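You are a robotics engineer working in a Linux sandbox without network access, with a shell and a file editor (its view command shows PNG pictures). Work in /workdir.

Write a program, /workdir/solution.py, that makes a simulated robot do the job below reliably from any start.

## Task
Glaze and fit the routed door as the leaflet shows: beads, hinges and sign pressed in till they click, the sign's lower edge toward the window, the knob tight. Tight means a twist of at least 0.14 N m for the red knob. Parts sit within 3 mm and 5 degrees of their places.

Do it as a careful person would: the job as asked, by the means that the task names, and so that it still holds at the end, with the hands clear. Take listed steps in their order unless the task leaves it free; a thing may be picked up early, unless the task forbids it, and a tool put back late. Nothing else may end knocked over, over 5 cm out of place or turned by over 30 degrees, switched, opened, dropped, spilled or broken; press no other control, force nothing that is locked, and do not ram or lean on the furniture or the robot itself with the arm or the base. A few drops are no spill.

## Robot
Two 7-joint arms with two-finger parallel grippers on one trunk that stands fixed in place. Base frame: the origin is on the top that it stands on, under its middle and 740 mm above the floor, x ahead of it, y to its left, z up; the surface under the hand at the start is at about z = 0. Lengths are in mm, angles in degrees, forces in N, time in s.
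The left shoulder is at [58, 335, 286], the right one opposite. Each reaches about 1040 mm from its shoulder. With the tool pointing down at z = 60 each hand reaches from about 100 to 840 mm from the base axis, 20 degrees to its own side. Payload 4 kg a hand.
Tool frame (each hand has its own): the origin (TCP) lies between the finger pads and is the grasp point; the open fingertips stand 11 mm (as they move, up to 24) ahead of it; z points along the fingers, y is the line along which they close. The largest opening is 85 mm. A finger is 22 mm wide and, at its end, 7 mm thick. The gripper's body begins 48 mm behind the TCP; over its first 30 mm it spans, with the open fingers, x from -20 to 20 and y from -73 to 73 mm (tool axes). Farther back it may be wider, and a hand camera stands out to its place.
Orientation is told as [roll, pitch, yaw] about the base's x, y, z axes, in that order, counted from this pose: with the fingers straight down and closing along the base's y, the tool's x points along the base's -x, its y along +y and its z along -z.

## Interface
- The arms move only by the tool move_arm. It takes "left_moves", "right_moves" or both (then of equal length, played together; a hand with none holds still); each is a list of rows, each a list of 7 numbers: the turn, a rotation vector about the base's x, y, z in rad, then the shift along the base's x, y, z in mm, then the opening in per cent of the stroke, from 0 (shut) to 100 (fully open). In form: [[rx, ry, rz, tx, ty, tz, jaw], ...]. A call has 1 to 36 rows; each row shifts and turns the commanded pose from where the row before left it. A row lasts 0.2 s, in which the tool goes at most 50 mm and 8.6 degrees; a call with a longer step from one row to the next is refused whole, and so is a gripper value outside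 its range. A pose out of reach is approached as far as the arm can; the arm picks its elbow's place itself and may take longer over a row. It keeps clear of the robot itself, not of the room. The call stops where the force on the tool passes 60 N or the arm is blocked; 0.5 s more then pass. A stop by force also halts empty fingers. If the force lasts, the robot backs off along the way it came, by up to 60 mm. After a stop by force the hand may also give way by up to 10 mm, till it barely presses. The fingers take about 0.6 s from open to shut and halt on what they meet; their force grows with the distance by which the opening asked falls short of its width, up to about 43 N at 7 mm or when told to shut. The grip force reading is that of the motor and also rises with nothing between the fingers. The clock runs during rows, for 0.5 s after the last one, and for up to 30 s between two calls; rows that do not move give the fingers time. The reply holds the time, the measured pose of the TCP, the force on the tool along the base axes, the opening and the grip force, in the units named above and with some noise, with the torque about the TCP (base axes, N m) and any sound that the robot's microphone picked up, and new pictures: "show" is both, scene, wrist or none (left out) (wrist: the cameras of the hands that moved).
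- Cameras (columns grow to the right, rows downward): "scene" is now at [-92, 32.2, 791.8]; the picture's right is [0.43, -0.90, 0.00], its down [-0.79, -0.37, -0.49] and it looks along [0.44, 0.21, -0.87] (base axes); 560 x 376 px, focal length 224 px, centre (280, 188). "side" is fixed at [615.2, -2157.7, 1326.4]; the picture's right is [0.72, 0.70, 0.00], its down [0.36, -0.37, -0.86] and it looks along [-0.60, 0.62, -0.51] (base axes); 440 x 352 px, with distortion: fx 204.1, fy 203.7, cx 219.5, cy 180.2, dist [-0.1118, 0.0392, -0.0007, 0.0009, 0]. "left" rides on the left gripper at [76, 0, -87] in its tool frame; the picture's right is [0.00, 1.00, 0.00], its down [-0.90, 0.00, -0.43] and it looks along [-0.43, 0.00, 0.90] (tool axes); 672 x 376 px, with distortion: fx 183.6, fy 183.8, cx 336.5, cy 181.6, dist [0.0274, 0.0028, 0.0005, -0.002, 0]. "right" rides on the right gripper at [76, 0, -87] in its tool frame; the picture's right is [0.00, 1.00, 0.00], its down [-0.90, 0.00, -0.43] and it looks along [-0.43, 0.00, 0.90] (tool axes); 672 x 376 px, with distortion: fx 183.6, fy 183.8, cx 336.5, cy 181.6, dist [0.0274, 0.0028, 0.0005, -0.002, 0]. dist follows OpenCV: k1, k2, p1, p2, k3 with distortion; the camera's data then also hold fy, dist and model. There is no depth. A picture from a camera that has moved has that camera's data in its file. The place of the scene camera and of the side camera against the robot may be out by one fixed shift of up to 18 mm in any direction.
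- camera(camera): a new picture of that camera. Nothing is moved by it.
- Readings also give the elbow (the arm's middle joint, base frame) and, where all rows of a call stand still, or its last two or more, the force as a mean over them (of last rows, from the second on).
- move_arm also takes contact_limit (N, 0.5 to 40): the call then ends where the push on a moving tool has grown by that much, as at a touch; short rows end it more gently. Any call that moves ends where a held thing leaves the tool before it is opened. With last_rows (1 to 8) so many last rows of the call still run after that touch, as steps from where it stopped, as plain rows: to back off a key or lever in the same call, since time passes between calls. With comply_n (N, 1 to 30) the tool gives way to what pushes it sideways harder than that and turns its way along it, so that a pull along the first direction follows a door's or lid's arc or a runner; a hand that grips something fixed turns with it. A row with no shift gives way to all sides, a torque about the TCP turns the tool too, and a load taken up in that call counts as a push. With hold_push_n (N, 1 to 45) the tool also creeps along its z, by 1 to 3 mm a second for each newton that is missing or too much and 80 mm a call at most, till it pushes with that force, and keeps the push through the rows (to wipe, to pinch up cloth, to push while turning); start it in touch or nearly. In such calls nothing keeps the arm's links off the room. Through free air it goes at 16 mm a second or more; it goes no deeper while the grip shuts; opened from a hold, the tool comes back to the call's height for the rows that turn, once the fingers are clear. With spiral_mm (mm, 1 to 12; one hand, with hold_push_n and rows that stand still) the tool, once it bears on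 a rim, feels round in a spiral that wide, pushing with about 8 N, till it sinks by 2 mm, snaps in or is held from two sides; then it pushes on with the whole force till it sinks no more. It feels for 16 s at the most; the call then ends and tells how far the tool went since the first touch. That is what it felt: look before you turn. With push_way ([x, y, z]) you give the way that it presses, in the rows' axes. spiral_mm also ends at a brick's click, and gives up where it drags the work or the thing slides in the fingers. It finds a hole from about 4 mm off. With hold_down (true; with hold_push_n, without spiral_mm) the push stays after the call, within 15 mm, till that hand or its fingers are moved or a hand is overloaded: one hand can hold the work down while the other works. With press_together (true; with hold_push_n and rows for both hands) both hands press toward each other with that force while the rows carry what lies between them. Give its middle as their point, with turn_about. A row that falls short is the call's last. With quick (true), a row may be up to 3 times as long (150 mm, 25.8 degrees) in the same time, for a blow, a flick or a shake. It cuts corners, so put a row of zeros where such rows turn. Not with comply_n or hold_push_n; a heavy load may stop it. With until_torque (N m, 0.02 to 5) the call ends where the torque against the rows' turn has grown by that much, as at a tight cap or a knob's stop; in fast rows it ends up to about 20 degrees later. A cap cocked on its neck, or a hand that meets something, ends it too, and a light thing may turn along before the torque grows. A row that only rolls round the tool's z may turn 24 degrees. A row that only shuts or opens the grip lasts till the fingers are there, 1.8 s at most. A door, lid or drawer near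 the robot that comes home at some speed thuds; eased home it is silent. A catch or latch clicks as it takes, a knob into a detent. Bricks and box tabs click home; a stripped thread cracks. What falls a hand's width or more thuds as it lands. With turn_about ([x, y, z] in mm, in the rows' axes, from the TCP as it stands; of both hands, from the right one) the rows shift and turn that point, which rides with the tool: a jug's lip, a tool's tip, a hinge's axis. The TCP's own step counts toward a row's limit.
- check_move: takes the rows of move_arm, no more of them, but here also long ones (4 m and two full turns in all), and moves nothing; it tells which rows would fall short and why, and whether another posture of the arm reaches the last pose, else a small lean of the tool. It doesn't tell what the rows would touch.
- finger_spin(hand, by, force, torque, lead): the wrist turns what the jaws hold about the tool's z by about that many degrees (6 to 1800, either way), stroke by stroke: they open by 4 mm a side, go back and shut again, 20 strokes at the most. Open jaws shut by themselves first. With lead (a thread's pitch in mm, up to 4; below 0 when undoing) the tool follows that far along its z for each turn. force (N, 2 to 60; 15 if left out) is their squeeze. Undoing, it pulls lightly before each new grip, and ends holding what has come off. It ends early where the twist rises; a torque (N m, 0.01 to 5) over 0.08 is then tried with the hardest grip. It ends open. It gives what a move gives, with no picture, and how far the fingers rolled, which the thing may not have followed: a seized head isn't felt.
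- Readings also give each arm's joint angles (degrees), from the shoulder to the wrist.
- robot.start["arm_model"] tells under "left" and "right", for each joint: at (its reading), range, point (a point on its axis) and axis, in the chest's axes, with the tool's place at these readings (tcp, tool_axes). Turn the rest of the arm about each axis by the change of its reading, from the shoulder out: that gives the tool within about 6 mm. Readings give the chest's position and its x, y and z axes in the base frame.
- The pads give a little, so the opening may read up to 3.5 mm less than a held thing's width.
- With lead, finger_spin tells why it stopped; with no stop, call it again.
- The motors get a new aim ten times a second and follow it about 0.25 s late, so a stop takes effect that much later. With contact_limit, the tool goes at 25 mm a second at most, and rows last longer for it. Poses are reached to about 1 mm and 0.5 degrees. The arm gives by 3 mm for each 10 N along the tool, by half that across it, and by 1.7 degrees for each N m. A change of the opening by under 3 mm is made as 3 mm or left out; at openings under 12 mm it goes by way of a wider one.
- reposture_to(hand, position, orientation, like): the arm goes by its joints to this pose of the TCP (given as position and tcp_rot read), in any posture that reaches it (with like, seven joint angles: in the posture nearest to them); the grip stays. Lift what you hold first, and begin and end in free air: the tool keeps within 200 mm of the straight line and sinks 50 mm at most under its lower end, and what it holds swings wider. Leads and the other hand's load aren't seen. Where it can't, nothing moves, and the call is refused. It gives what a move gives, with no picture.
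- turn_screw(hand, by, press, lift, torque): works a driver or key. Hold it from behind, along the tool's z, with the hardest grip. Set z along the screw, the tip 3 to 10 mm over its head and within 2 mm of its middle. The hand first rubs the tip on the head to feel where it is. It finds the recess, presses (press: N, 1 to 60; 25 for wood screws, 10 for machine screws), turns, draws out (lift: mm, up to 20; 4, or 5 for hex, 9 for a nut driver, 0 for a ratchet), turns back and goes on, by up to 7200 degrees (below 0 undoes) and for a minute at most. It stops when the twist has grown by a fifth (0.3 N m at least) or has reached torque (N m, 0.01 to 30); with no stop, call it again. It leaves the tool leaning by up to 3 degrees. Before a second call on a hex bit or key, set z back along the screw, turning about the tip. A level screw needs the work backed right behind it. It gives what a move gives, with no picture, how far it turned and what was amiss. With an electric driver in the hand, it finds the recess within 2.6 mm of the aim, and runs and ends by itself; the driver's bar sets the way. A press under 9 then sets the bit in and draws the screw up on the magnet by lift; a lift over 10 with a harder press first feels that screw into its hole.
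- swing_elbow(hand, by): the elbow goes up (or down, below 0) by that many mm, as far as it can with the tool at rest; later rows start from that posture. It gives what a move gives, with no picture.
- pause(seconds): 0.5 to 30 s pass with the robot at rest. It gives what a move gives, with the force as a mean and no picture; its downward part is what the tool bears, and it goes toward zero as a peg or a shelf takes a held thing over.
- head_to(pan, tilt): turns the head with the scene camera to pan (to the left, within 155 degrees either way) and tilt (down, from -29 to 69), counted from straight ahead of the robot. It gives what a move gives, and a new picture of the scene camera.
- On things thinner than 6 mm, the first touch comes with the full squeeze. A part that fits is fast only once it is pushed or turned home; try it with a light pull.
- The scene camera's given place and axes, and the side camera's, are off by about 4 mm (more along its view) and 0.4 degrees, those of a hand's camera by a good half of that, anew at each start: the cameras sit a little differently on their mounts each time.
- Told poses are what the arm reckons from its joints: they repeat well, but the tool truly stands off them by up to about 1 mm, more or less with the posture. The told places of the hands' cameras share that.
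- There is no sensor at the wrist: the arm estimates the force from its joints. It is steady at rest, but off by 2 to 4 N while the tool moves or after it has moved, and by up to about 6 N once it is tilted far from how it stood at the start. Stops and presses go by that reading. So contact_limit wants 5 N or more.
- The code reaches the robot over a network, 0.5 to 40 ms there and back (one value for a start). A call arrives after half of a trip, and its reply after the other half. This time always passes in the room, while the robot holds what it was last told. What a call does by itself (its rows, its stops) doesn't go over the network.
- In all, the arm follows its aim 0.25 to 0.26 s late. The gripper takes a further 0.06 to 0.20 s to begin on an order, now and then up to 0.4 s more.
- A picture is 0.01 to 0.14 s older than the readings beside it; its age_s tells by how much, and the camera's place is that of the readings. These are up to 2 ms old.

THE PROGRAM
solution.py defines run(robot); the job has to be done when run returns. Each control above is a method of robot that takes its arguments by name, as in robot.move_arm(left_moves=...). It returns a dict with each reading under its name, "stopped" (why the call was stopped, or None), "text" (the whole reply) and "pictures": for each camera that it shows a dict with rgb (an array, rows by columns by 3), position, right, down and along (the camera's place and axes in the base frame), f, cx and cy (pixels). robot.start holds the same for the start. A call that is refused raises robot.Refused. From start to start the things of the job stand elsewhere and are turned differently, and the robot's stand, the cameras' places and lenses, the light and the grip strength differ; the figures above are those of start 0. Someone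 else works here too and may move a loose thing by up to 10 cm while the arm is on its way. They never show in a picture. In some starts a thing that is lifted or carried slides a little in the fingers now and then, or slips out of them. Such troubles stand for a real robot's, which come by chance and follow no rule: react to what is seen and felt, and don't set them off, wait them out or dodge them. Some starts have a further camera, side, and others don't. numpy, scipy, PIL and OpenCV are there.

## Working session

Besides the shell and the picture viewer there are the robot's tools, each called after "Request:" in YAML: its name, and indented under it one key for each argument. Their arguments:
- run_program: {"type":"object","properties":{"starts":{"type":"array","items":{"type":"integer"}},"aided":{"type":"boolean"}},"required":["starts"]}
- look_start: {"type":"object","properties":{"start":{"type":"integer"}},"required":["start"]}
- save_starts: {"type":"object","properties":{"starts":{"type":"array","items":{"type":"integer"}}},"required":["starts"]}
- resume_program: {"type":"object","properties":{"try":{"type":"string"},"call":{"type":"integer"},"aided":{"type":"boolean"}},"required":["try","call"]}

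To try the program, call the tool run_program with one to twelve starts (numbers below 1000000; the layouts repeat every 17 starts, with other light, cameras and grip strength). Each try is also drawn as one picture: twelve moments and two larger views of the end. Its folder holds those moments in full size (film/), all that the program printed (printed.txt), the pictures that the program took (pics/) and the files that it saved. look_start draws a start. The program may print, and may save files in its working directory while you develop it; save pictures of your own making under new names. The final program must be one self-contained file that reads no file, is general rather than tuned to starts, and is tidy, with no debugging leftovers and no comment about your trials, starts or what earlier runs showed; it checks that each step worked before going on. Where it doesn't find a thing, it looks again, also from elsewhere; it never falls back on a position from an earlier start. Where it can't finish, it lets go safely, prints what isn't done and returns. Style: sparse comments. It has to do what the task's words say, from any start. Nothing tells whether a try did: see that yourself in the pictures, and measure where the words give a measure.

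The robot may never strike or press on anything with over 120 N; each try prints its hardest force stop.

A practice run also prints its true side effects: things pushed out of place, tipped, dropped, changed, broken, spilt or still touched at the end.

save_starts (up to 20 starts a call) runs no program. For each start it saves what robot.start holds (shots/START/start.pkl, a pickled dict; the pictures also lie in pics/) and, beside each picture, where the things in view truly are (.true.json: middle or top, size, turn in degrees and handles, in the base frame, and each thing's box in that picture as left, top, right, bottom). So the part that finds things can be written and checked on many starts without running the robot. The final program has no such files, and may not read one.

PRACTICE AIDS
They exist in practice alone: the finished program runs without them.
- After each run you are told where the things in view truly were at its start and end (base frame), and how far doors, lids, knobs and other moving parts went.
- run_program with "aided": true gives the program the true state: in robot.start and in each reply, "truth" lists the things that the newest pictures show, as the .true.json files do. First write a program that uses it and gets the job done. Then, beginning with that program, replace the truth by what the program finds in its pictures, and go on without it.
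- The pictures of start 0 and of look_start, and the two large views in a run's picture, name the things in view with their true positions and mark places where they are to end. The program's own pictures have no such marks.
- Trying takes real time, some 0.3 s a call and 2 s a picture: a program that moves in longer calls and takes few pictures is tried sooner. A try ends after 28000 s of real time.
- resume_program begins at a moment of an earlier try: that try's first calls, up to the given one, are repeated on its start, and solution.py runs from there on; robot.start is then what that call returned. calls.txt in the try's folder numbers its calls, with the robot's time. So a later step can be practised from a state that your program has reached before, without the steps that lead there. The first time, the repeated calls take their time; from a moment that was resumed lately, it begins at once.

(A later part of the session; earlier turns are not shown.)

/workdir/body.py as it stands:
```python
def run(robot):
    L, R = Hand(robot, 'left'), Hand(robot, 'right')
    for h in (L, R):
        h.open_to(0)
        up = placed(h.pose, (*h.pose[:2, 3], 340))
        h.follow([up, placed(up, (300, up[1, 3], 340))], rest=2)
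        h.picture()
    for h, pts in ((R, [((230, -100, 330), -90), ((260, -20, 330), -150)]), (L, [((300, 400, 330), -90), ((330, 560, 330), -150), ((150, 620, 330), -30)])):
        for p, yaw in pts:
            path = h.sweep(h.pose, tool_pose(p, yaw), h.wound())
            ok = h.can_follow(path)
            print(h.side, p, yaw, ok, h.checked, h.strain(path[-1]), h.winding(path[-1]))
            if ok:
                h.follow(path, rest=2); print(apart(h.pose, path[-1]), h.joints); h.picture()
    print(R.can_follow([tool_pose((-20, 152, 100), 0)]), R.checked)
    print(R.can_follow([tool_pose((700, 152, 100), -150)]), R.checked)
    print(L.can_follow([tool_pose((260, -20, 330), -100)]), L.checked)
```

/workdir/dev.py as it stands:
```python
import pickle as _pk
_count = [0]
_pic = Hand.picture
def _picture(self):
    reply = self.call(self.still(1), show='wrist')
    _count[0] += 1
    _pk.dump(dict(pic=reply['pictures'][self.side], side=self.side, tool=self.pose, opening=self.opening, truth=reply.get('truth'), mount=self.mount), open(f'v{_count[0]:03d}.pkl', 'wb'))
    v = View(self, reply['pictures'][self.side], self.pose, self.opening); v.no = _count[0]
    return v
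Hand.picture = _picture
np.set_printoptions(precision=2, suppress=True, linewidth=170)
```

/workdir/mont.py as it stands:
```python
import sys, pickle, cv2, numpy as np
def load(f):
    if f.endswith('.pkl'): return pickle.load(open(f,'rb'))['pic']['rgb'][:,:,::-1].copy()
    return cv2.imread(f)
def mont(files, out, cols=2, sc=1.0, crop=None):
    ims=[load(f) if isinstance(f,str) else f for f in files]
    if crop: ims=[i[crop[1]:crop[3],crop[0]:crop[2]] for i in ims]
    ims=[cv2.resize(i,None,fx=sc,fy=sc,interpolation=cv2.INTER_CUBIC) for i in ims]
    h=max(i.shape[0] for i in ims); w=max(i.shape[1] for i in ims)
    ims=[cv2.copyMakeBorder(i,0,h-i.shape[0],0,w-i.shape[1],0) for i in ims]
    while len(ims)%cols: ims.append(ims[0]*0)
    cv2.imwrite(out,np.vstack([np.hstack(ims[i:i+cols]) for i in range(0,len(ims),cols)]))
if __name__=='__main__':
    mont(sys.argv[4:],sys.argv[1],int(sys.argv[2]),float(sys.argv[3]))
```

View /workdir/v/a.png

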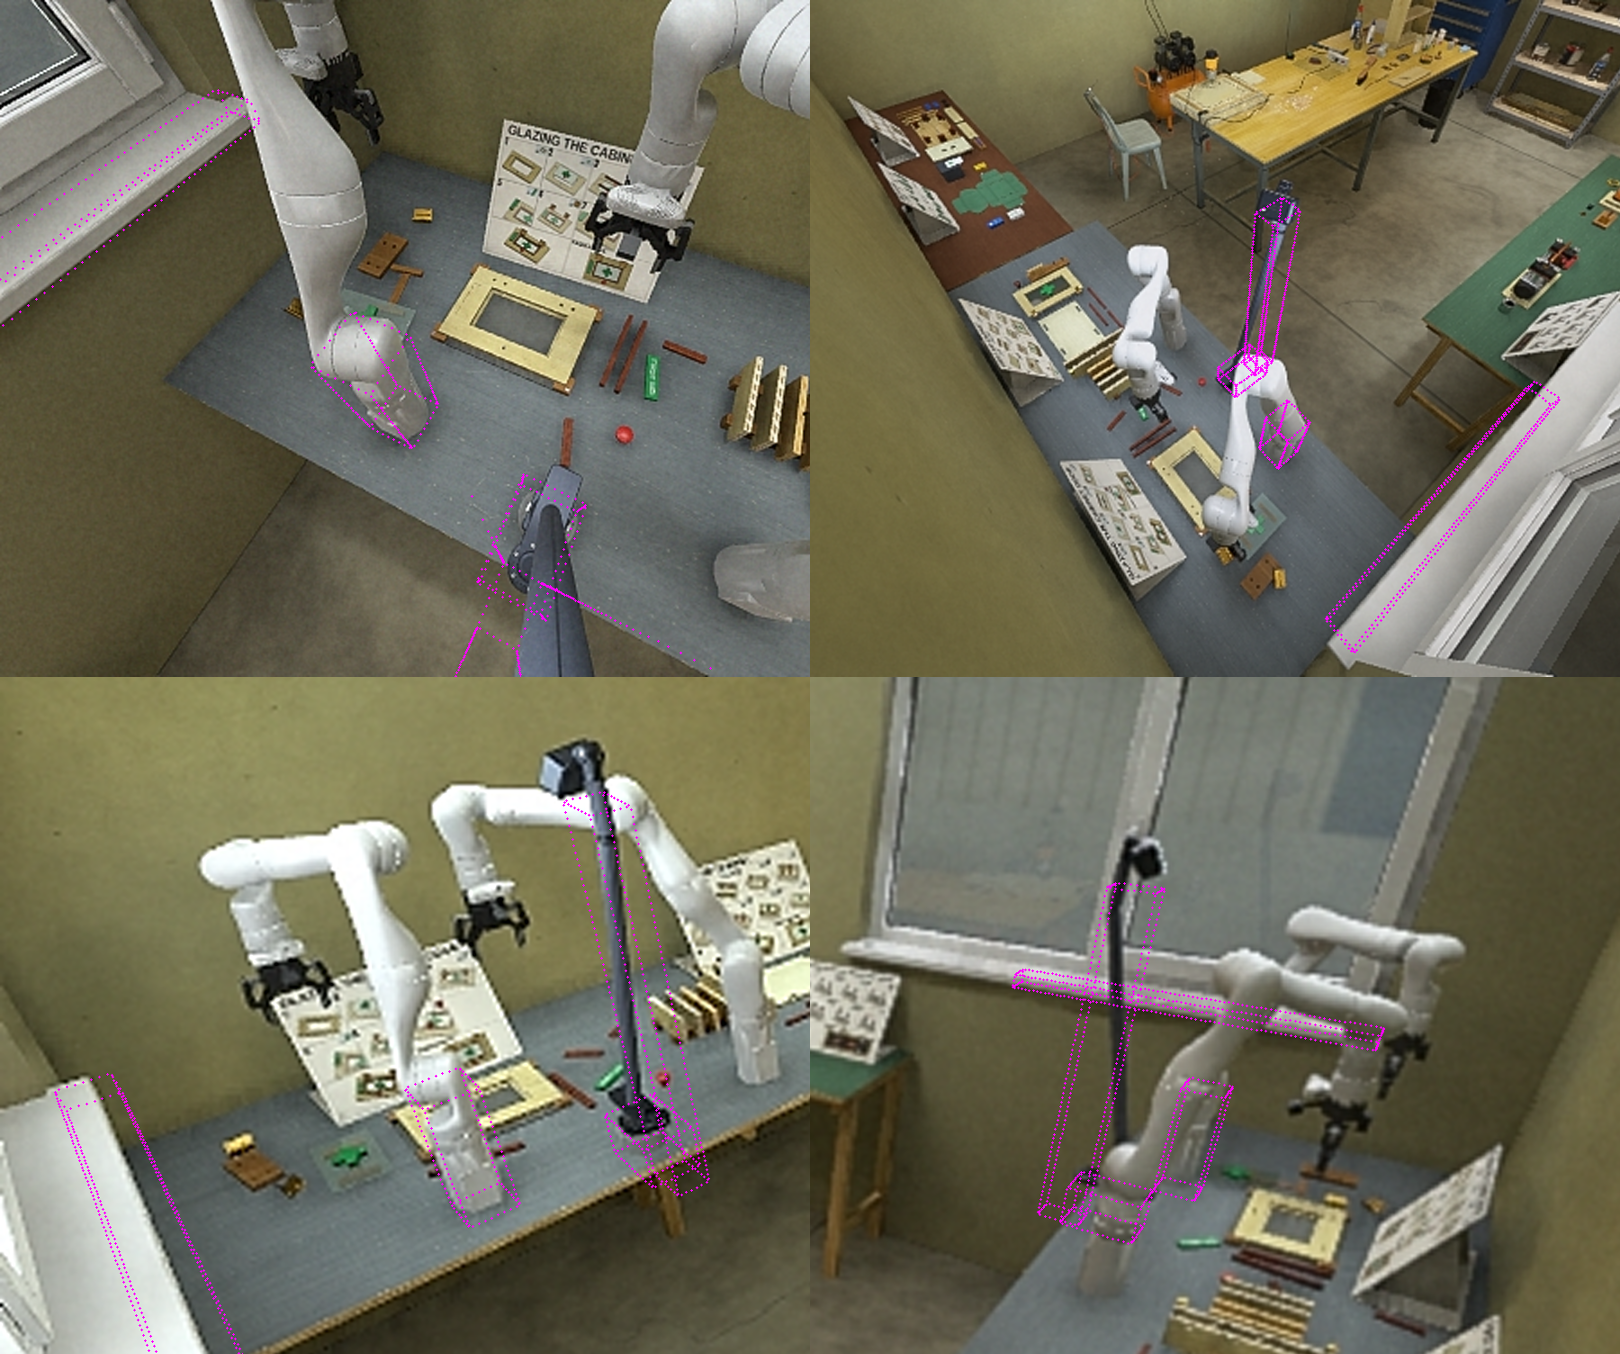

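```bash
cd /workdir && ls && wc -l src/*.py dev.py body.py off.py && cat src/a_geom.py src/b_models.py
```

```text
__pycache__
ba_door.py
ba_hinge.py
body.py
dev.py
door_ba.npy
geo0.py
lib0.py
mk.sh
mont.py
off.py
pics
runs
shots
solution.py
src
start0
t1.py
t2.py
t3.py
t4.py
v
  119 src/a_geom.py
   51 src/b_models.py
  249 src/c_vision.py
  131 src/d_motion.py
   11 dev.py
   17 body.py
   31 off.py
  609 total
"""Glaze and fit the cabinet door: pane, long beads, short beads, sign, hinges, knob."""
import functools
import itertools

import cv2
import numpy as np
from scipy.spatial import ConvexHull
from scipy.spatial.transform import Rotation


# ---------------------------------------------------------------- poses and solids (mm, degrees)

def shift(x=0.0, y=0.0, z=0.0):
    T = np.eye(4)
    T[:3, 3] = x, y, z
    return T


def spin(rotvec):
    T = np.eye(4)
    T[:3, :3] = cv2.Rodrigues(np.asarray(rotvec, float))[0]
    return T


def turn(axis, angle):
    return spin(np.radians(angle) * np.eye(3)['xyz'.index(axis)])


def inv(T):
    return np.linalg.inv(T)


def apply(T, points):
    return np.asarray(points, float) @ T[:3, :3].T + T[:3, 3]


def placed(T, position):
    T = T.copy()
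    T[:3, 3] = position
    return T


def rotvec(T):
    return Rotation.from_matrix(T[:3, :3]).as_rotvec()


def apart(A, B):
    """Distance and angle between two poses."""
    return np.linalg.norm(A[:3, 3] - B[:3, 3]), np.degrees(np.linalg.norm(rotvec(inv(A) @ B)))


def heading(v):
    return np.degrees(np.arctan2(v[1], v[0]))


def unit(v):
    return v / np.maximum(np.linalg.norm(v, axis=-1, keepdims=True), 1e-9)


def leaning(up):
    """The smallest turn that takes z to this direction."""
    up = unit(np.asarray(up, float))
    axis = np.cross((0, 0, 1), up) if up[2] > -0.9999 else np.array([1.0, 0, 0])
    return spin(unit(axis) * np.arccos(np.clip(up[2], -1, 1)))


def box(xs, ys, zs):
    return np.array(list(itertools.product(xs, ys, zs)), float)


def lathe(*rings, sides=12):
    a = np.arange(sides) * 2 * np.pi / sides
    return np.vstack([np.c_[r * np.cos(a), r * np.sin(a), np.full(sides, z)] for r, z in rings])


class Shape:
    """A union of convex solids, with sample points along its edges."""

    def __init__(self, solids, step=3.0):
        self.solids, self.planes, samples = solids, [], []
        for corners in solids:
            hull = ConvexHull(corners)
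            self.planes.append(np.unique(hull.equations.round(5), axis=0))
            for i, (tri, others) in enumerate(zip(hull.simplices, hull.neighbors)):
                for k, j in enumerate(others):
                    n1, n2 = hull.equations[i, :3], hull.equations[j, :3]
                    if j > i and n1 @ n2 < 0.9999:
                        a, b = corners[np.delete(tri, k)]
                        n = max(1, round(np.linalg.norm(b - a) / step))
                        samples += [(a + (b - a) * (m + 0.5) / n, unit(b - a), n1, n2) for m in range(n)]
        self.points, self.dirs, self.normals1, self.normals2 = np.array(samples).transpose(1, 0, 2)
        self.corners = np.vstack(solids)
        self.cloud = np.vstack([self.corners, self.points])

    def distance(self, points):
        return np.min([(points @ p[:, :3].T + p[:, 3]).max(-1) for p in self.planes], axis=0)

    def hit(self, eye, points):
        """Where each ray from the eye first meets the shape, as a fraction of the way to its point."""
        first = np.full(len(points), np.inf)
        for p in self.planes:
            slope = (points - eye) @ p[:, :3].T
            t = -(p[:, :3] @ eye + p[:, 3]) / np.where(np.abs(slope) < 1e-9, 1e-9, slope)
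            enter, leave = np.where(slope < 0, t, 0).max(1), np.where(slope >= 0, t, np.inf).min(1)
            first = np.where(enter < leave, np.minimum(first, enter), first)
        return first

    def outline(self, eye):
        """Edge samples on the silhouette: points, directions, outward normals, how squarely their face is seen."""
        ray = unit(eye - self.points)
        c1, c2 = (ray * self.normals1).sum(1), (ray * self.normals2).sum(1)
        k = np.flatnonzero((c1 > 0) != (c2 > 0))
        out = unit(np.cross(ray[k], self.dirs[k]))
        out *= np.sign((out * (self.normals1[k] + self.normals2[k])).sum(1))[:, None]
        free = np.isinf(self.hit(eye, self.points[k] + 0.4 * out))
        k = k[free]
        return self.points[k], self.dirs[k], out[free], np.maximum(c1, c2)[k]


# ---------------------------------------------------------------- the robot's hand

DOWN = np.diag([-1.0, 1.0, -1.0, 1.0])
WRIST = 310.0
STROKE = 85.0


def tip_reach(opening):
    return np.interp(opening, (0, 20, 38, 59, 72, 85), (24.2, 24.2, 22.8, 19.3, 15.8, 11.0))


@functools.lru_cache(None)
def gripper(opening):
    """Fingertips, fingers, links, palm, wrist and what stands out from it, in the tool frame."""
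    tip, y = tip_reach(opening), opening / 2
    finger = [box((-11, 11), (y, y + 7), (tip - 7, tip)),
              box((-11, 11), (y, y + 13), (tip - 43, tip - 7)),
              np.vstack([box((-14, 14), (y, y + 33), (tip - 44,)), box((-19, 19), (5, 65 + y / 5), (-78, -98))])]
    return Shape([s * (1, side, 1) for s in finger for side in (1, -1)] + [
        box((-20, 20), (-42, 42), (-100, -48)),
        lathe((42, -100), (48, -WRIST - 45), sides=6),
        box((40, 100), (-15, 15), (-125, -82)),
        box((-56, -30), (-16, 16), (-125, -80)),
        box((40, 86), (-46, 46), (-182, -155))], step=30)


@functools.lru_cache(None)
def fingers(opening):
    return Shape(gripper(opening).solids[:7], step=100)


# ---------------------------------------------------------------- the door and its parts
# Door frame: origin on the bench under its middle, x toward the hinges, y toward the sign.

FACE = 24.0
REBATE = (58.0, 95.0)
REBATE_FLOOR = 12.0
POCKET = (50.8, 13.8)
POCKET_Y = 123.0
POCKET_FLOOR = 20.0
HOLE_X = 79.0
HOLE_YS = (-99.0, -71.0, 71.0, 99.0)
STUD_X = -79.0
STUD_TOP = 36.0
GLASS = 3.0

DOOR = Shape([box((-100, 100), (-150, 150), (0, FACE))], step=50)
DOOR_IN_JIG = Shape([box((-114, 114), (-164, 164), (0, FACE))], step=50)
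LEAFLET = Shape([np.vstack([box((0, 193), (-210, 210), (0,)), box((134,), (-210, 210), (265,))])], step=15)
```

```bash
cd /workdir && cat src/c_vision.py src/d_motion.py && cat dev.py body.py off.py mk.sh
```

```text
# ---------------------------------------------------------------- seeing

def filled(mask):
    out = np.zeros(mask.shape, np.uint8)
    cv2.drawContours(out, cv2.findContours(mask.astype(np.uint8), cv2.RETR_EXTERNAL, cv2.CHAIN_APPROX_SIMPLE)[0],
                     -1, 1, -1)
    return out


def grown(mask, pixels):
    return cv2.dilate(mask.astype(np.uint8), np.ones((2 * pixels + 1,) * 2, np.uint8)) > 0


def colour_masks(rgb):
    h, s, v = cv2.split(cv2.cvtColor(cv2.GaussianBlur(rgb.astype(np.float32) / 255, (0, 0), 0.6), cv2.COLOR_RGB2HSV))
    h = np.where(h > 300, h - 360, h)
    lit = v > 0.07
    masks = dict(
        green=filled((h > 112) & (h < 165) & (s > 0.27) & lit),
        red=filled((h > -15) & (h < 9.5) & (s > 0.33) & lit),
        brown=(h >= 8) & (h < 24) & (s > 0.4) & lit,
        brass=(h < 52) & (((h > 34.5) & (s > 0.54)) | ((h > 26) & (s > 0.8))) & lit,
        pale=(h > 38) & (h < 75) & (s > 0.2) & (s < 0.55) & (v > 0.55),
        white=filled((s < 0.2) & (v > 0.62) & (rgb[..., 0] > 0.97 * rgb[..., 2])),
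        wall=(h > 30) & (h < 75) & (s > 0.25) & (v < 0.62),
        thing=(s > 0.3) & (v > 0.13))
    return {name: m.astype(np.uint8) for name, m in masks.items()}


def sample(image, uv, how=cv2.INTER_LINEAR):
    """Image values at an array of pixel positions; zero outside."""
    flat = np.clip(uv, -9, 9999).astype(np.float32).reshape(-1, 2)
    n = len(flat)
    flat = np.vstack([flat, np.zeros((-n % 256 + 256, 2), np.float32)]).reshape(-1, 256, 2)
    values = cv2.remap(image, flat, None, how)
    return values.reshape(-1, *image.shape[2:])[:n].reshape(*uv.shape[:-1], *image.shape[2:])


class View:
    """An undistorted picture of a hand's camera."""

    def __init__(self, hand, picture, tool, opening):
        self.hand, self.tool = hand, tool
        self.focal = np.array([picture['f'], picture.get('fy', picture['f'])])
        self.centre = np.array([picture['cx'], picture['cy']])
        K = np.vstack([np.c_[np.diag(self.focal), self.centre], (0, 0, 1)])
        size = picture['rgb'].shape[1::-1]
        mx, my = cv2.initUndistortRectifyMap(K, np.array(picture.get('dist', np.zeros(5)), float), None, K, size,
                                             cv2.CV_32FC1)
        self.rgb = cv2.remap(picture['rgb'], mx, my, cv2.INTER_CUBIC)
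        self.masks = colour_masks(self.rgb)
        self.told = shift(*picture['position'])
        axes = np.array([picture['right'], picture['down'], picture['along']]).T
        self.told[:3, :3] = Rotation.from_matrix(axes).as_matrix()
        self.seen = (mx > 2) & (mx < size[0] - 3) & (my > 2) & (my < size[1] - 3)
        self.hide(fingers(round(opening)), tool, 3)

    @property
    def pose(self):
        return self.told @ self.hand.mount

    def pixels(self, points):
        c = apply(inv(self.pose), points)
        return np.where(c[..., 2:] > 5, c[..., :2] / np.maximum(c[..., 2:], 5) * self.focal + self.centre, -99)

    def drawn(self, shape, T):
        mask = np.zeros(self.seen.shape, np.uint8)
        T = inv(self.pose) @ T
        for corners in shape.solids:
            c = apply(T, corners)
            front, back = c[c[:, 2] >= 5][:, None], c[c[:, 2] < 5][None]
            if len(front):
                cut = front + (back - front) * (front[..., 2:] - 5) / (front[..., 2:] - back[..., 2:])
                c = np.concatenate([front, cut], axis=1).reshape(-1, 3)
                uv = (c[:, :2] / c[:, 2:] * self.focal + self.centre) * 16
                cv2.fillConvexPoly(mask, cv2.convexHull(uv.round().astype(np.int32)), 1, cv2.LINE_8, 4)
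        return mask > 0

    def hide(self, shape, T, pixels):
        self.seen &= ~grown(self.drawn(shape, T), pixels)

    def sees(self, uv):
        return sample(self.seen.view(np.uint8), uv, cv2.INTER_NEAREST) > 0

    def shows(self, colour, uv):
        return sample(self.masks[colour], uv, cv2.INTER_NEAREST) > 0

    def profiles(self, points, dirs, outward, reach):
        """Lines of pixels across model edges, from inside to outside, for those that are in sight."""
        uv = self.pixels(points)
        along = unit(self.pixels(points + 0.2 * dirs) - uv)
        across = along[:, ::-1] * (1, -1)
        across *= np.sign(((self.pixels(points + 0.2 * outward) - uv) * across).sum(1))[:, None]
        steps = np.arange(-reach - 3, reach + 3.01, 0.25)
        lines = uv[:, None] + across[:, None] * steps[:, None]
        k = np.flatnonzero(self.sees(lines).all(1))
        strips = lines[k] + along[k, None] * np.array([-1, 0, 1])[:, None, None, None]
        return k, uv[k], across[k], steps, strips


def peak(strength, allowed):
    """Per row, the sub-sample index of the highest allowed local maximum, and its height."""
    a, b, c = strength[:, :-2], strength[:, 1:-1], strength[:, 2:]
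    height = np.where((b >= a) & (b > c) & allowed[..., 1:-1], b, 0)
    i, j = np.arange(len(b)), height.argmax(1)
    return j + 1 + 0.5 * (a - c)[i, j] / np.minimum((a - 2 * b + c)[i, j], -1e-6), height[i, j]


def outline_edges(view, shape, colour, T, reach):
    """Where the silhouette of a shape of this colour lies in the picture."""
    points, dirs, outward, square = shape.outline(apply(inv(T), view.pose[:3, 3]))
    R = T[:3, :3].T
    k, uv, across, steps, strips = view.profiles(apply(T, points), dirs @ R, outward @ R, reach)
    inside = np.cumsum(view.shows(colour, strips).mean(0), axis=1)
    step = (2 * inside[:, 12:-12] - inside[:, :-24] - inside[:, 24:]) / 12
    best = (step - 0.15 * np.abs(steps[12:-12]) / reach).argmax(1)
    rough = steps[12:-12][best]
    rgb = sample(view.rgb.astype(np.float32), strips, cv2.INTER_CUBIC).mean(0)
    index, height = peak(np.linalg.norm(rgb[:, 4:] - rgb[:, :-4], axis=2), np.abs(steps[2:-2] - rough[:, None]) < 1.3)
    sharp = height > 6
    offset = np.where(sharp, steps[2] + 0.25 * index, rough)
    weight = np.where(sharp, 1, 0.3) * np.clip(square[k] / 0.25, 0.2, 1)
    good = step[np.arange(len(k)), best] > 0.5
    return points[k][good], (uv + across * offset[:, None])[good], across[good], weight[good]


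def door_rim():
    rows = []
    for (hx, hy), y, side in (((100, 150), 0, 1), (REBATE, 0, -1), (POCKET, POCKET_Y, -1)):
        for s in (-1, 1):
            rows += [((s * hx, y + t, FACE), (0, 1, 0), (s * side, 0, 0)) for t in np.arange(4 - hy, hy - 3, 5)]
            rows += [((t, y + s * hy, FACE), (1, 0, 0), (0, s * side, 0)) for t in np.arange(4 - hx, hx - 3, 5)]
    return np.array(rows, float).transpose(1, 0, 2)


DOOR_RIM = door_rim()


def door_edges(view, T, reach):
    """Where the door's light face ends in the picture."""
    points, dirs, outward = DOOR_RIM
    R = T[:3, :3].T
    k, uv, across, steps, strips = view.profiles(apply(T, points), dirs @ R, outward @ R, reach)
    light = sample(view.rgb[..., :2].mean(2, dtype=np.float32), strips, cv2.INTER_CUBIC).mean(0)
    index, height = peak(light[:, :-4] - light[:, 4:], np.abs(steps[2:-2]) <= reach)
    good = (height > 10) & (light[:, :8].mean(1) > 100)
    offset = steps[2] + 0.25 * index
    return points[k][good], (uv + across * offset[:, None])[good], across[good], np.clip(height[good] / 30, 0, 1)


def pixel_slopes(view, T, points, uv, across):
    """Edge errors in pixels, and their slopes for small motions of the model and of the camera."""
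    M = inv(view.pose) @ T
    c = apply(M, points)
    flat = c[:, :2] / c[:, 2:]
    error = ((flat * view.focal + view.centre - uv) * across).sum(1)
    g = across * view.focal
    g = np.c_[g, -(g * flat).sum(1)] / c[:, 2:]
    own = g @ M[:3, :3]
    return error, np.c_[own, np.cross(points, own)], -np.c_[g, np.cross(c, g)]


def nudged(T, step):
    return T @ shift(*step[:3]) @ spin(step[3:])


def offset_of(T):
    return np.r_[T[:3, 3], rotvec(T)]


def firmness(mm, degrees, frame=np.eye(4)):
    """Weights that tie a pose to a guess, given its spread along and about the axes of a frame."""
    R = frame[:3, :3].T
    return np.diag(1 / np.r_[mm * np.ones(3), np.radians(degrees) * np.ones(3)]) @ np.kron(np.eye(2), R)


def fitted(edges, T, views, tie, reaches, calibrate=None):
    """Move a pose (and a hand's camera mount) until its edges lie on those in the views; also tells the misfit."""
    guess, errors = T, np.zeros(0)
    mount_tie = firmness(3.0, 0.3) if calibrate else firmness(1e-4, 1e-5)
    for reach in reaches:
        found = [edges(view, T, reach) for view in views]
        for _ in range(3):
            errors, own, mount = map(np.concatenate, zip(*(pixel_slopes(v, T, *f[:3]) for v, f in zip(views, found))))
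            weight = np.concatenate([f[3] for f in found]) / (1 + (errors / (0.3 * reach)) ** 2)
            weight = np.sqrt(weight) / 0.5
            A = np.vstack([np.c_[own, mount] * weight[:, None], np.c_[tie, 0 * tie], np.c_[0 * tie, mount_tie]])
            b = np.r_[errors * weight, tie @ offset_of(inv(guess) @ T),
                      mount_tie @ offset_of(calibrate.mount) if calibrate else np.zeros(6)]
            step = np.linalg.lstsq(A, -b, rcond=None)[0]
            T = nudged(T, step[:6])
            if calibrate:
                calibrate.mount = nudged(calibrate.mount, step[6:])
    return T, (np.median(np.abs(errors)) if len(errors) > 12 else np.inf)


def overlap(shape, colour, T, views, pixels=4):
    """How well the shape's silhouettes cover that colour around them, from 0 to 1."""
    both = either = 0
    for view in views:
        drawn = view.drawn(shape, T)
        shown = (view.masks[colour] > 0) & grown(drawn, pixels)
        both += np.count_nonzero(drawn & shown & view.seen)
        either += np.count_nonzero((drawn | shown) & view.seen)
    return both / max(either, 30)


class Chart:
    """A level grid on which the views are laid together."""

    def __init__(self, frame, xs, ys, cell):
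        self.frame, self.cell = frame, cell
        self.grid = np.stack(np.meshgrid(np.arange(*xs, cell), np.arange(*ys, cell), 0, indexing='ij'), -1)[:, :, 0]

    def evidence(self, views, colour, height):
        """The share of the views that show this colour at each cell, and how many see the cell."""
        points = apply(self.frame, self.grid + (0, 0, height))
        shown = count = 0
        for view in views:
            uv = view.pixels(points)
            seen = view.sees(uv) / np.linalg.norm(points - view.pose[:3, 3], axis=-1) ** 2
            shown, count = shown + seen * view.shows(colour, uv), count + seen
        return (shown / np.maximum(count, 1e-12)).astype(np.float32), count > 0

    def kernel(self, pattern, yaw):
        n = int(max(np.abs(p[:4]).max() for p in pattern) * 1.42 / self.cell) + 1
        u = np.arange(-n, n + 1) * self.cell
        c, s = np.cos(np.radians(yaw)), np.sin(np.radians(yaw))
        x, y = u[:, None] * c + u * s, u * c - u[:, None] * s
        patches = [((x >= x0) & (x <= x1) & (y >= y0) & (y <= y1), w) for x0, x1, y0, y1, w in pattern]
        return sum(m * w / max(m.sum(), 1) for m, w in patches).astype(np.float32)

    def matches(self, views, colour, heights, pattern, yaws, least, spacing):
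        """Scores and poses where a pattern of weighted rectangles fits the colour, best first."""
        options, scores = list(itertools.product(heights, yaws)), []
        for height in heights:
            evidence = self.evidence(views, colour, height)[0]
            scores += [cv2.filter2D(evidence, -1, self.kernel(pattern, yaw), borderType=cv2.BORDER_CONSTANT)
                       for yaw in yaws]
        best, which = np.max(scores, axis=0), np.argmax(scores, axis=0)
        found = []
        while best.max() > least and len(found) < 6:
            at = np.unravel_index(best.argmax(), best.shape)
            height, yaw = options[which[at]]
            found.append((best[at], self.frame @ shift(*self.grid[at][:2], height) @ turn('z', yaw)))
            best[np.linalg.norm(self.grid - self.grid[at], axis=-1) < spacing] = -1
        return found


# ---------------------------------------------------------------- moving

class Trouble(Exception):
    """A step did not go as planned."""


def tool_pose(position, yaw, approach=(0, 0, -1)):
    return shift(*position) @ leaning(-np.asarray(approach, float)) @ turn('z', yaw) @ DOWN


def yaw_of(T):
    return heading((inv(leaning(-T[:3, 2])) @ T @ DOWN)[:2, 0])


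def raised(T, height):
    return shift(z=height) @ T


def backed(T, distance):
    return T @ shift(z=-distance)


class Hand:
    def __init__(self, robot, side):
        self.robot, self.side = robot, side
        start = robot.start
        point = np.array(start['arm_model'][side]['point'][:2], float)
        self.shoulder = np.r_[point[0, :2], point[1, 2]] + start['chest position']
        self.mount = np.eye(4)
        self.jaw = 100.0
        self.load = None
        self.sounds = ''
        self.note(start)

    def note(self, reply):
        def reading(name):
            return np.array(reply[f'{self.side}_{name}'], float)
        self.pose = shift(*reading('position'))
        self.pose[:3, :3] = Rotation.from_euler('xyz', reading('tcp_rot'), degrees=True).as_matrix() @ DOWN[:3, :3]
        self.opening, self.force = float(reading('grip_width')), reading('contact_force')
        self.joints = reading('joint angles')
        self.stopped = reply.get('stopped')
        self.sounds += ' '.join(line for line in reply['text'].splitlines() if 'sound' in line)
        return reply

    def call(self, rows, **options):
        return self.note(self.robot.move_arm(**{f'{self.side}_moves': rows}, **options))

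    def rows(self, poses, mm=45.0, degrees=8.0):
        rows = []
        for A, B in zip([self.pose] + poses, poses):
            step = np.r_[rotvec(B @ inv(A)), B[:3, 3] - A[:3, 3]]
            n = int(max(np.linalg.norm(step[3:]) / mm, np.degrees(np.linalg.norm(step[:3])) / degrees)) + 1
            rows += [[*map(float, step / n), self.jaw]] * n
        return rows

    def still(self, count):
        return [[0.0] * 6 + [self.jaw]] * count

    def follow(self, poses, mm=45.0, degrees=8.0, rest=1, **options):
        """Go through the poses; False if the robot stopped on the way."""
        rows = self.rows(poses, mm, degrees) + self.still(rest)
        for i in range(0, len(rows), 36):
            self.call(rows[i:i + 36], **options)
            if self.stopped:
                return False
        return True

    def settle(self, goal, mm=0.3, degrees=0.15):
        for _ in range(3):
            off, twist = apart(self.pose, goal)
            if off < mm and twist < degrees:
                return
            if not self.follow([goal], rest=2):
                raise Trouble(f'the {self.side} hand was stopped')

    def open_to(self, opening):
        jaw = float(np.clip(100 * opening / STROKE, 0, 100))
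        if jaw != self.jaw:
            self.jaw = jaw
            self.call(self.still(4))

    def picture(self):
        reply = self.call(self.still(1), show='wrist')
        return View(self, reply['pictures'][self.side], self.pose, self.opening)

    def arm(self, T):
        """From the shoulder to the wrist."""
        return T[:3, 3] - WRIST * T[:3, 2] - self.shoulder

    def winding(self, T):
        """The wrist's turn against the arm's plane; its stops lie near 0 and 360."""
        return (heading(self.arm(T)) - yaw_of(T)) % 360

    def strain(self, T):
        """Zero for an easy pose, inf for one out of reach."""
        arm = self.arm(T)
        length, twist = np.linalg.norm(arm), abs(self.winding(T) - 180)
        if not 252 < length < 724 or twist > 168 or np.hypot(*arm[:2]) < 130:
            return np.inf
        return (max(0, 290 - length) / 25) ** 2 + (max(0, length - 670) / 35) ** 2 + (max(0, twist - 125) / 25) ** 2

    def sweep(self, A, B, winding):
        """Poses from A to B that keep clear of the shoulder and of the wrist's stops."""
        n = int(max(np.linalg.norm(B[:3, 3] - A[:3, 3]) / 42, abs(self.winding(B) - winding) / 7,
                    apart(A, B)[1] / 7)) + 1
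        near = min(280, np.linalg.norm(self.arm(A)), np.linalg.norm(self.arm(B)))
        poses = []
        for t in np.arange(1, n) / n:
            approach = unit(A[:3, 2] * (1 - t) + B[:3, 2] * t)
            arm = self.arm(A) * (1 - t) + self.arm(B) * t
            arm[:2] *= max(1, np.sqrt(max(near ** 2 - arm[2] ** 2, 130 ** 2)) / max(np.hypot(*arm[:2]), 1))
            yaw = heading(arm) - winding * (1 - t) - self.winding(B) * t
            poses.append(tool_pose(self.shoulder + arm + WRIST * approach, yaw, approach))
        return poses + [B]

    def wound(self):
        """The present winding, which may lie a little past 0 or 360."""
        by_joint = 180 + self.joints[6] * (1 if self.side == 'left' else -1)
        return by_joint + (self.winding(self.pose) - by_joint + 180) % 360 - 180

    def can_follow(self, poses):
        poses = poses[:-1][::len(poses) // 34 + 1] + poses[-1:]
        try:
            reply = self.robot.check_move(**{f'{self.side}_moves': self.rows(poses, 4000, 360)})
        except self.robot.Refused:
            return False
        self.checked = reply['text']
        return 'every row is in reach' in reply['text']


import pickle as _pk
_count = [0]
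_pic = Hand.picture
def _picture(self):
    reply = self.call(self.still(1), show='wrist')
    _count[0] += 1
    _pk.dump(dict(pic=reply['pictures'][self.side], side=self.side, tool=self.pose, opening=self.opening, truth=reply.get('truth'), mount=self.mount), open(f'v{_count[0]:03d}.pkl', 'wb'))
    v = View(self, reply['pictures'][self.side], self.pose, self.opening); v.no = _count[0]
    return v
Hand.picture = _picture
np.set_printoptions(precision=2, suppress=True, linewidth=170)
def run(robot):
    L, R = Hand(robot, 'left'), Hand(robot, 'right')
    for h in (L, R):
        h.open_to(0)
        up = placed(h.pose, (*h.pose[:2, 3], 340))
        h.follow([up, placed(up, (300, up[1, 3], 340))], rest=2)
        h.picture()
    for h, pts in ((R, [((230, -100, 330), -90), ((260, -20, 330), -150)]), (L, [((300, 400, 330), -90), ((330, 560, 330), -150), ((150, 620, 330), -30)])):
        for p, yaw in pts:
            path = h.sweep(h.pose, tool_pose(p, yaw), h.wound())
            ok = h.can_follow(path)
            print(h.side, p, yaw, ok, h.checked, h.strain(path[-1]), h.winding(path[-1]))
            if ok:
                h.follow(path, rest=2); print(apart(h.pose, path[-1]), h.joints); h.picture()
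    print(R.can_follow([tool_pose((-20, 152, 100), 0)]), R.checked)
    print(R.can_follow([tool_pose((700, 152, 100), -150)]), R.checked)
    print(L.can_follow([tool_pose((260, -20, 330), -100)]), L.checked)
import glob, pickle, sys, types, time
exec(''.join(open(f).read() for f in sorted(glob.glob('src/*.py'))))
np.set_printoptions(precision=2, suppress=True, linewidth=170)
class FH:
    def __init__(s, side): s.side=side; s.mount=np.eye(4)
def loadv(d, nos=None, mounts=True):
    H={s:FH(s) for s in ('left','right')}; out=[]
    for f in sorted(glob.glob(d+'/v[0-9]*.pkl')):
        no=int(f[-7:-4])
        if nos is not None and no not in nos: continue
        r=pickle.load(open(f,'rb')); v=View(H[r['side']],r['pic'],r['tool'],r['opening']); v.no=no; v.truth=r['truth']; v.rec=r; out.append(v)
        if mounts: H[r['side']].mount=r['mount']
    return out
def mosaic(views, frame, xs, ys, cell, z=0):
    ch=Chart(frame,xs,ys,cell); P=apply(frame,ch.grid+(0,0,z)); best=np.zeros(P.shape[:2]); im=np.zeros(P.shape,np.uint8)
    for v in views:
        uv=v.pixels(P); w=v.sees(uv)/np.linalg.norm(P-v.pose[:3,3],axis=-1); m=w>best
        im[m]=sample(v.rgb,uv)[m]; best=np.maximum(best,w)
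    return im[::-1,::-1,::-1].copy()
def overlay(v, items, sc=2, crop=None):
    im=v.rgb[...,::-1].copy(); im[~v.seen]=(im[~v.seen]*.6+(40,0,0)).astype(np.uint8)
    im=cv2.resize(im,None,fx=sc,fy=sc,interpolation=cv2.INTER_CUBIC); allp=[]
    for shape,T in items:
        pts=shape.outline(apply(inv(T),v.pose[:3,3]))[0] if isinstance(shape,Shape) else shape
        for p in (v.pixels(apply(T,pts))+.5)*sc-.5:
            cv2.circle(im,tuple(np.clip(p,-99,9999).round().astype(int)),1,(255,0,255),-1); allp.append(p)
    if crop:
        allp=np.array(allp); allp=allp[(allp>0).all(1)&(allp<im.shape[1::-1]).all(1)]
        c=np.clip(((allp.min(0)+allp.max(0))/2).astype(int)-crop*sc//2,0,np.array(im.shape[1::-1])-crop*sc); im=im[c[1]:c[1]+crop*sc,c[0]:c[0]+crop*sc]
    cv2.putText(im,str(getattr(v,'no','')),(3,14),0,.5,(255,255,255)); return im
from mont import mont
#!/bin/bash
# mk.sh [extra files]: build solution.py
cat src/*.py "$@" > solution.py && python3 -m py_compile solution.py
```

View /workdir/start0/pics/000_scene.png

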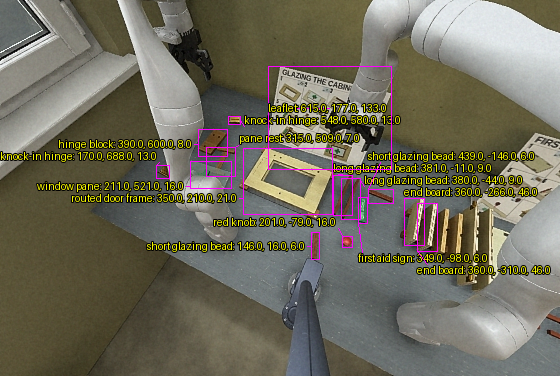

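```bash
cd /workdir && cat shots/0/pics/*scene.true.json | python3 -c "
import json,sys
d=json.load(sys.stdin)
print(type(d))
for t in (d if isinstance(d,list) else d.get('things',d)): print(t)
"; ls shots/0/pics v | head -80; cat mont.py
```

```text
<class 'dict'>
{'name': 'window pane', 'centre': [211.0, 521.0, 16.0], 'size': [188.0, 114.0, 15.0], 'yaw': -84.0, 'tilt': 9, 'foot_top_z': [0.0, 33.0], 'box': [190, 161, 231, 188]}
{'name': 'long glazing bead', 'centre': [381.0, -11.0, 9.0], 'size': [189.0, 11.0, 17.0], 'yaw': -2.0, 'tilt': 0, 'foot_top_z': [0.0, 17.0], 'box': [333, 175, 352, 215]}
{'name': 'long glazing bead', 'centre': [380.0, -44.0, 9.0], 'size': [189.0, 11.0, 17.0], 'yaw': -2.0, 'tilt': 0, 'foot_top_z': [0.0, 17.0], 'box': [341, 178, 360, 219]}
{'name': 'short glazing bead', 'centre': [439.0, -146.0, 6.0], 'size': [11.0, 92.0, 17.0], 'yaw': -2.0, 'tilt': 90, 'foot_top_z': [0.0, 11.0], 'box': [368, 189, 393, 203]}
{'name': 'short glazing bead', 'centre': [146.0, 16.0, 6.0], 'size': [11.0, 92.0, 17.0], 'yaw': -74.0, 'tilt': 90, 'foot_top_z': [0.0, 11.0], 'box': [311, 232, 319, 259]}
{'name': 'first aid sign', 'centre': [349.0, -98.0, 6.0], 'size': [26.0, 100.0, 12.0], 'yaw': 102.0, 'tilt': 0, 'foot_top_z': [0.0, 12.0], 'box': [358, 197, 367, 223]}
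{'name': 'knock-in hinge', 'centre': [170.0, 688.0, 13.0], 'size': [48.0, 39.0, 34.0], 'yaw': 86.0, 'tilt': 25, 'foot_top_z': [-11.0, 37.0], 'box': [156, 165, 169, 178]}
{'name': 'knock-in hinge', 'centre': [548.0, 580.0, 13.0], 'size': [48.0, 39.0, 34.0], 'yaw': 109.0, 'tilt': 25, 'foot_top_z': [-11.0, 37.0], 'box': [228, 116, 240, 124]}
{'name': 'red knob', 'centre': [201.0, -79.0, 16.0], 'size': [32.0, 32.0, 31.0], 'yaw': -100.0, 'tilt': 0, 'foot_top_z': [0.0, 31.0], 'box': [342, 236, 352, 247]}
{'name': 'hinge block', 'centre': [390.0, 600.0, 8.0], 'size': [64.0, 130.0, 16.0], 'yaw': -90.0, 'tilt': 0, 'foot_top_z': [0.0, 16.0], 'box': [198, 129, 227, 156]}
{'name': 'routed door frame', 'centre': [350.0, 210.0, 21.0], 'size': [300.0, 200.0, 30.0], 'yaw': -90.0, 'tilt': 0, 'foot_top_z': [6.0, 36.0], 'box': [243, 148, 332, 214]}
{'name': 'pane rest', 'centre': [315.0, 509.0, 7.0], 'size': [134.0, 80.0, 14.0], 'yaw': 11.0, 'tilt': 0, 'foot_top_z': [0.0, 14.0], 'box': [206, 147, 235, 176]}
{'name': 'leaflet', 'centre': [615.0, 177.0, 133.0], 'size': [420.0, 193.0, 265.0], 'yaw': -87.0, 'tilt': 0, 'foot_top_z': [0.0, 265.0], 'box': [268, 66, 391, 169]}
{'name': 'end board', 'centre': [360.0, -266.0, 46.0], 'size': [12.0, 163.0, 66.0], 'yaw': -90.0, 'tilt': 0, 'foot_top_z': [13.0, 79.0], 'box': [404, 198, 424, 245]}
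{'name': 'end board', 'centre': [360.0, -310.0, 46.0], 'size': [12.0, 163.0, 66.0], 'yaw': -90.0, 'tilt': 0, 'foot_top_z': [13.0, 79.0], 'box': [417, 203, 437, 251]}
shots/0/pics:
000_left.json
000_left.png
000_left.true.json
000_right.json
000_right.png
000_right.true.json
000_scene.json
000_scene.png
000_scene.true.json
000_side.json
000_side.png
000_side.true.json

v:
a.png
b.png
import sys, pickle, cv2, numpy as np
def load(f):
    if f.endswith('.pkl'): return pickle.load(open(f,'rb'))['pic']['rgb'][:,:,::-1].copy()
    return cv2.imread(f)
def mont(files, out, cols=2, sc=1.0, crop=None):
    ims=[load(f) if isinstance(f,str) else f for f in files]
    if crop: ims=[i[crop[1]:crop[3],crop[0]:crop[2]] for i in ims]
    ims=[cv2.resize(i,None,fx=sc,fy=sc,interpolation=cv2.INTER_CUBIC) for i in ims]
    h=max(i.shape[0] for i in ims); w=max(i.shape[1] for i in ims)
    ims=[cv2.copyMakeBorder(i,0,h-i.shape[0],0,w-i.shape[1],0) for i in ims]
    while len(ims)%cols: ims.append(ims[0]*0)
    cv2.imwrite(out,np.vstack([np.hstack(ims[i:i+cols]) for i in range(0,len(ims),cols)]))
if __name__=='__main__':
    mont(sys.argv[4:],sys.argv[1],int(sys.argv[2]),float(sys.argv[3]))
```

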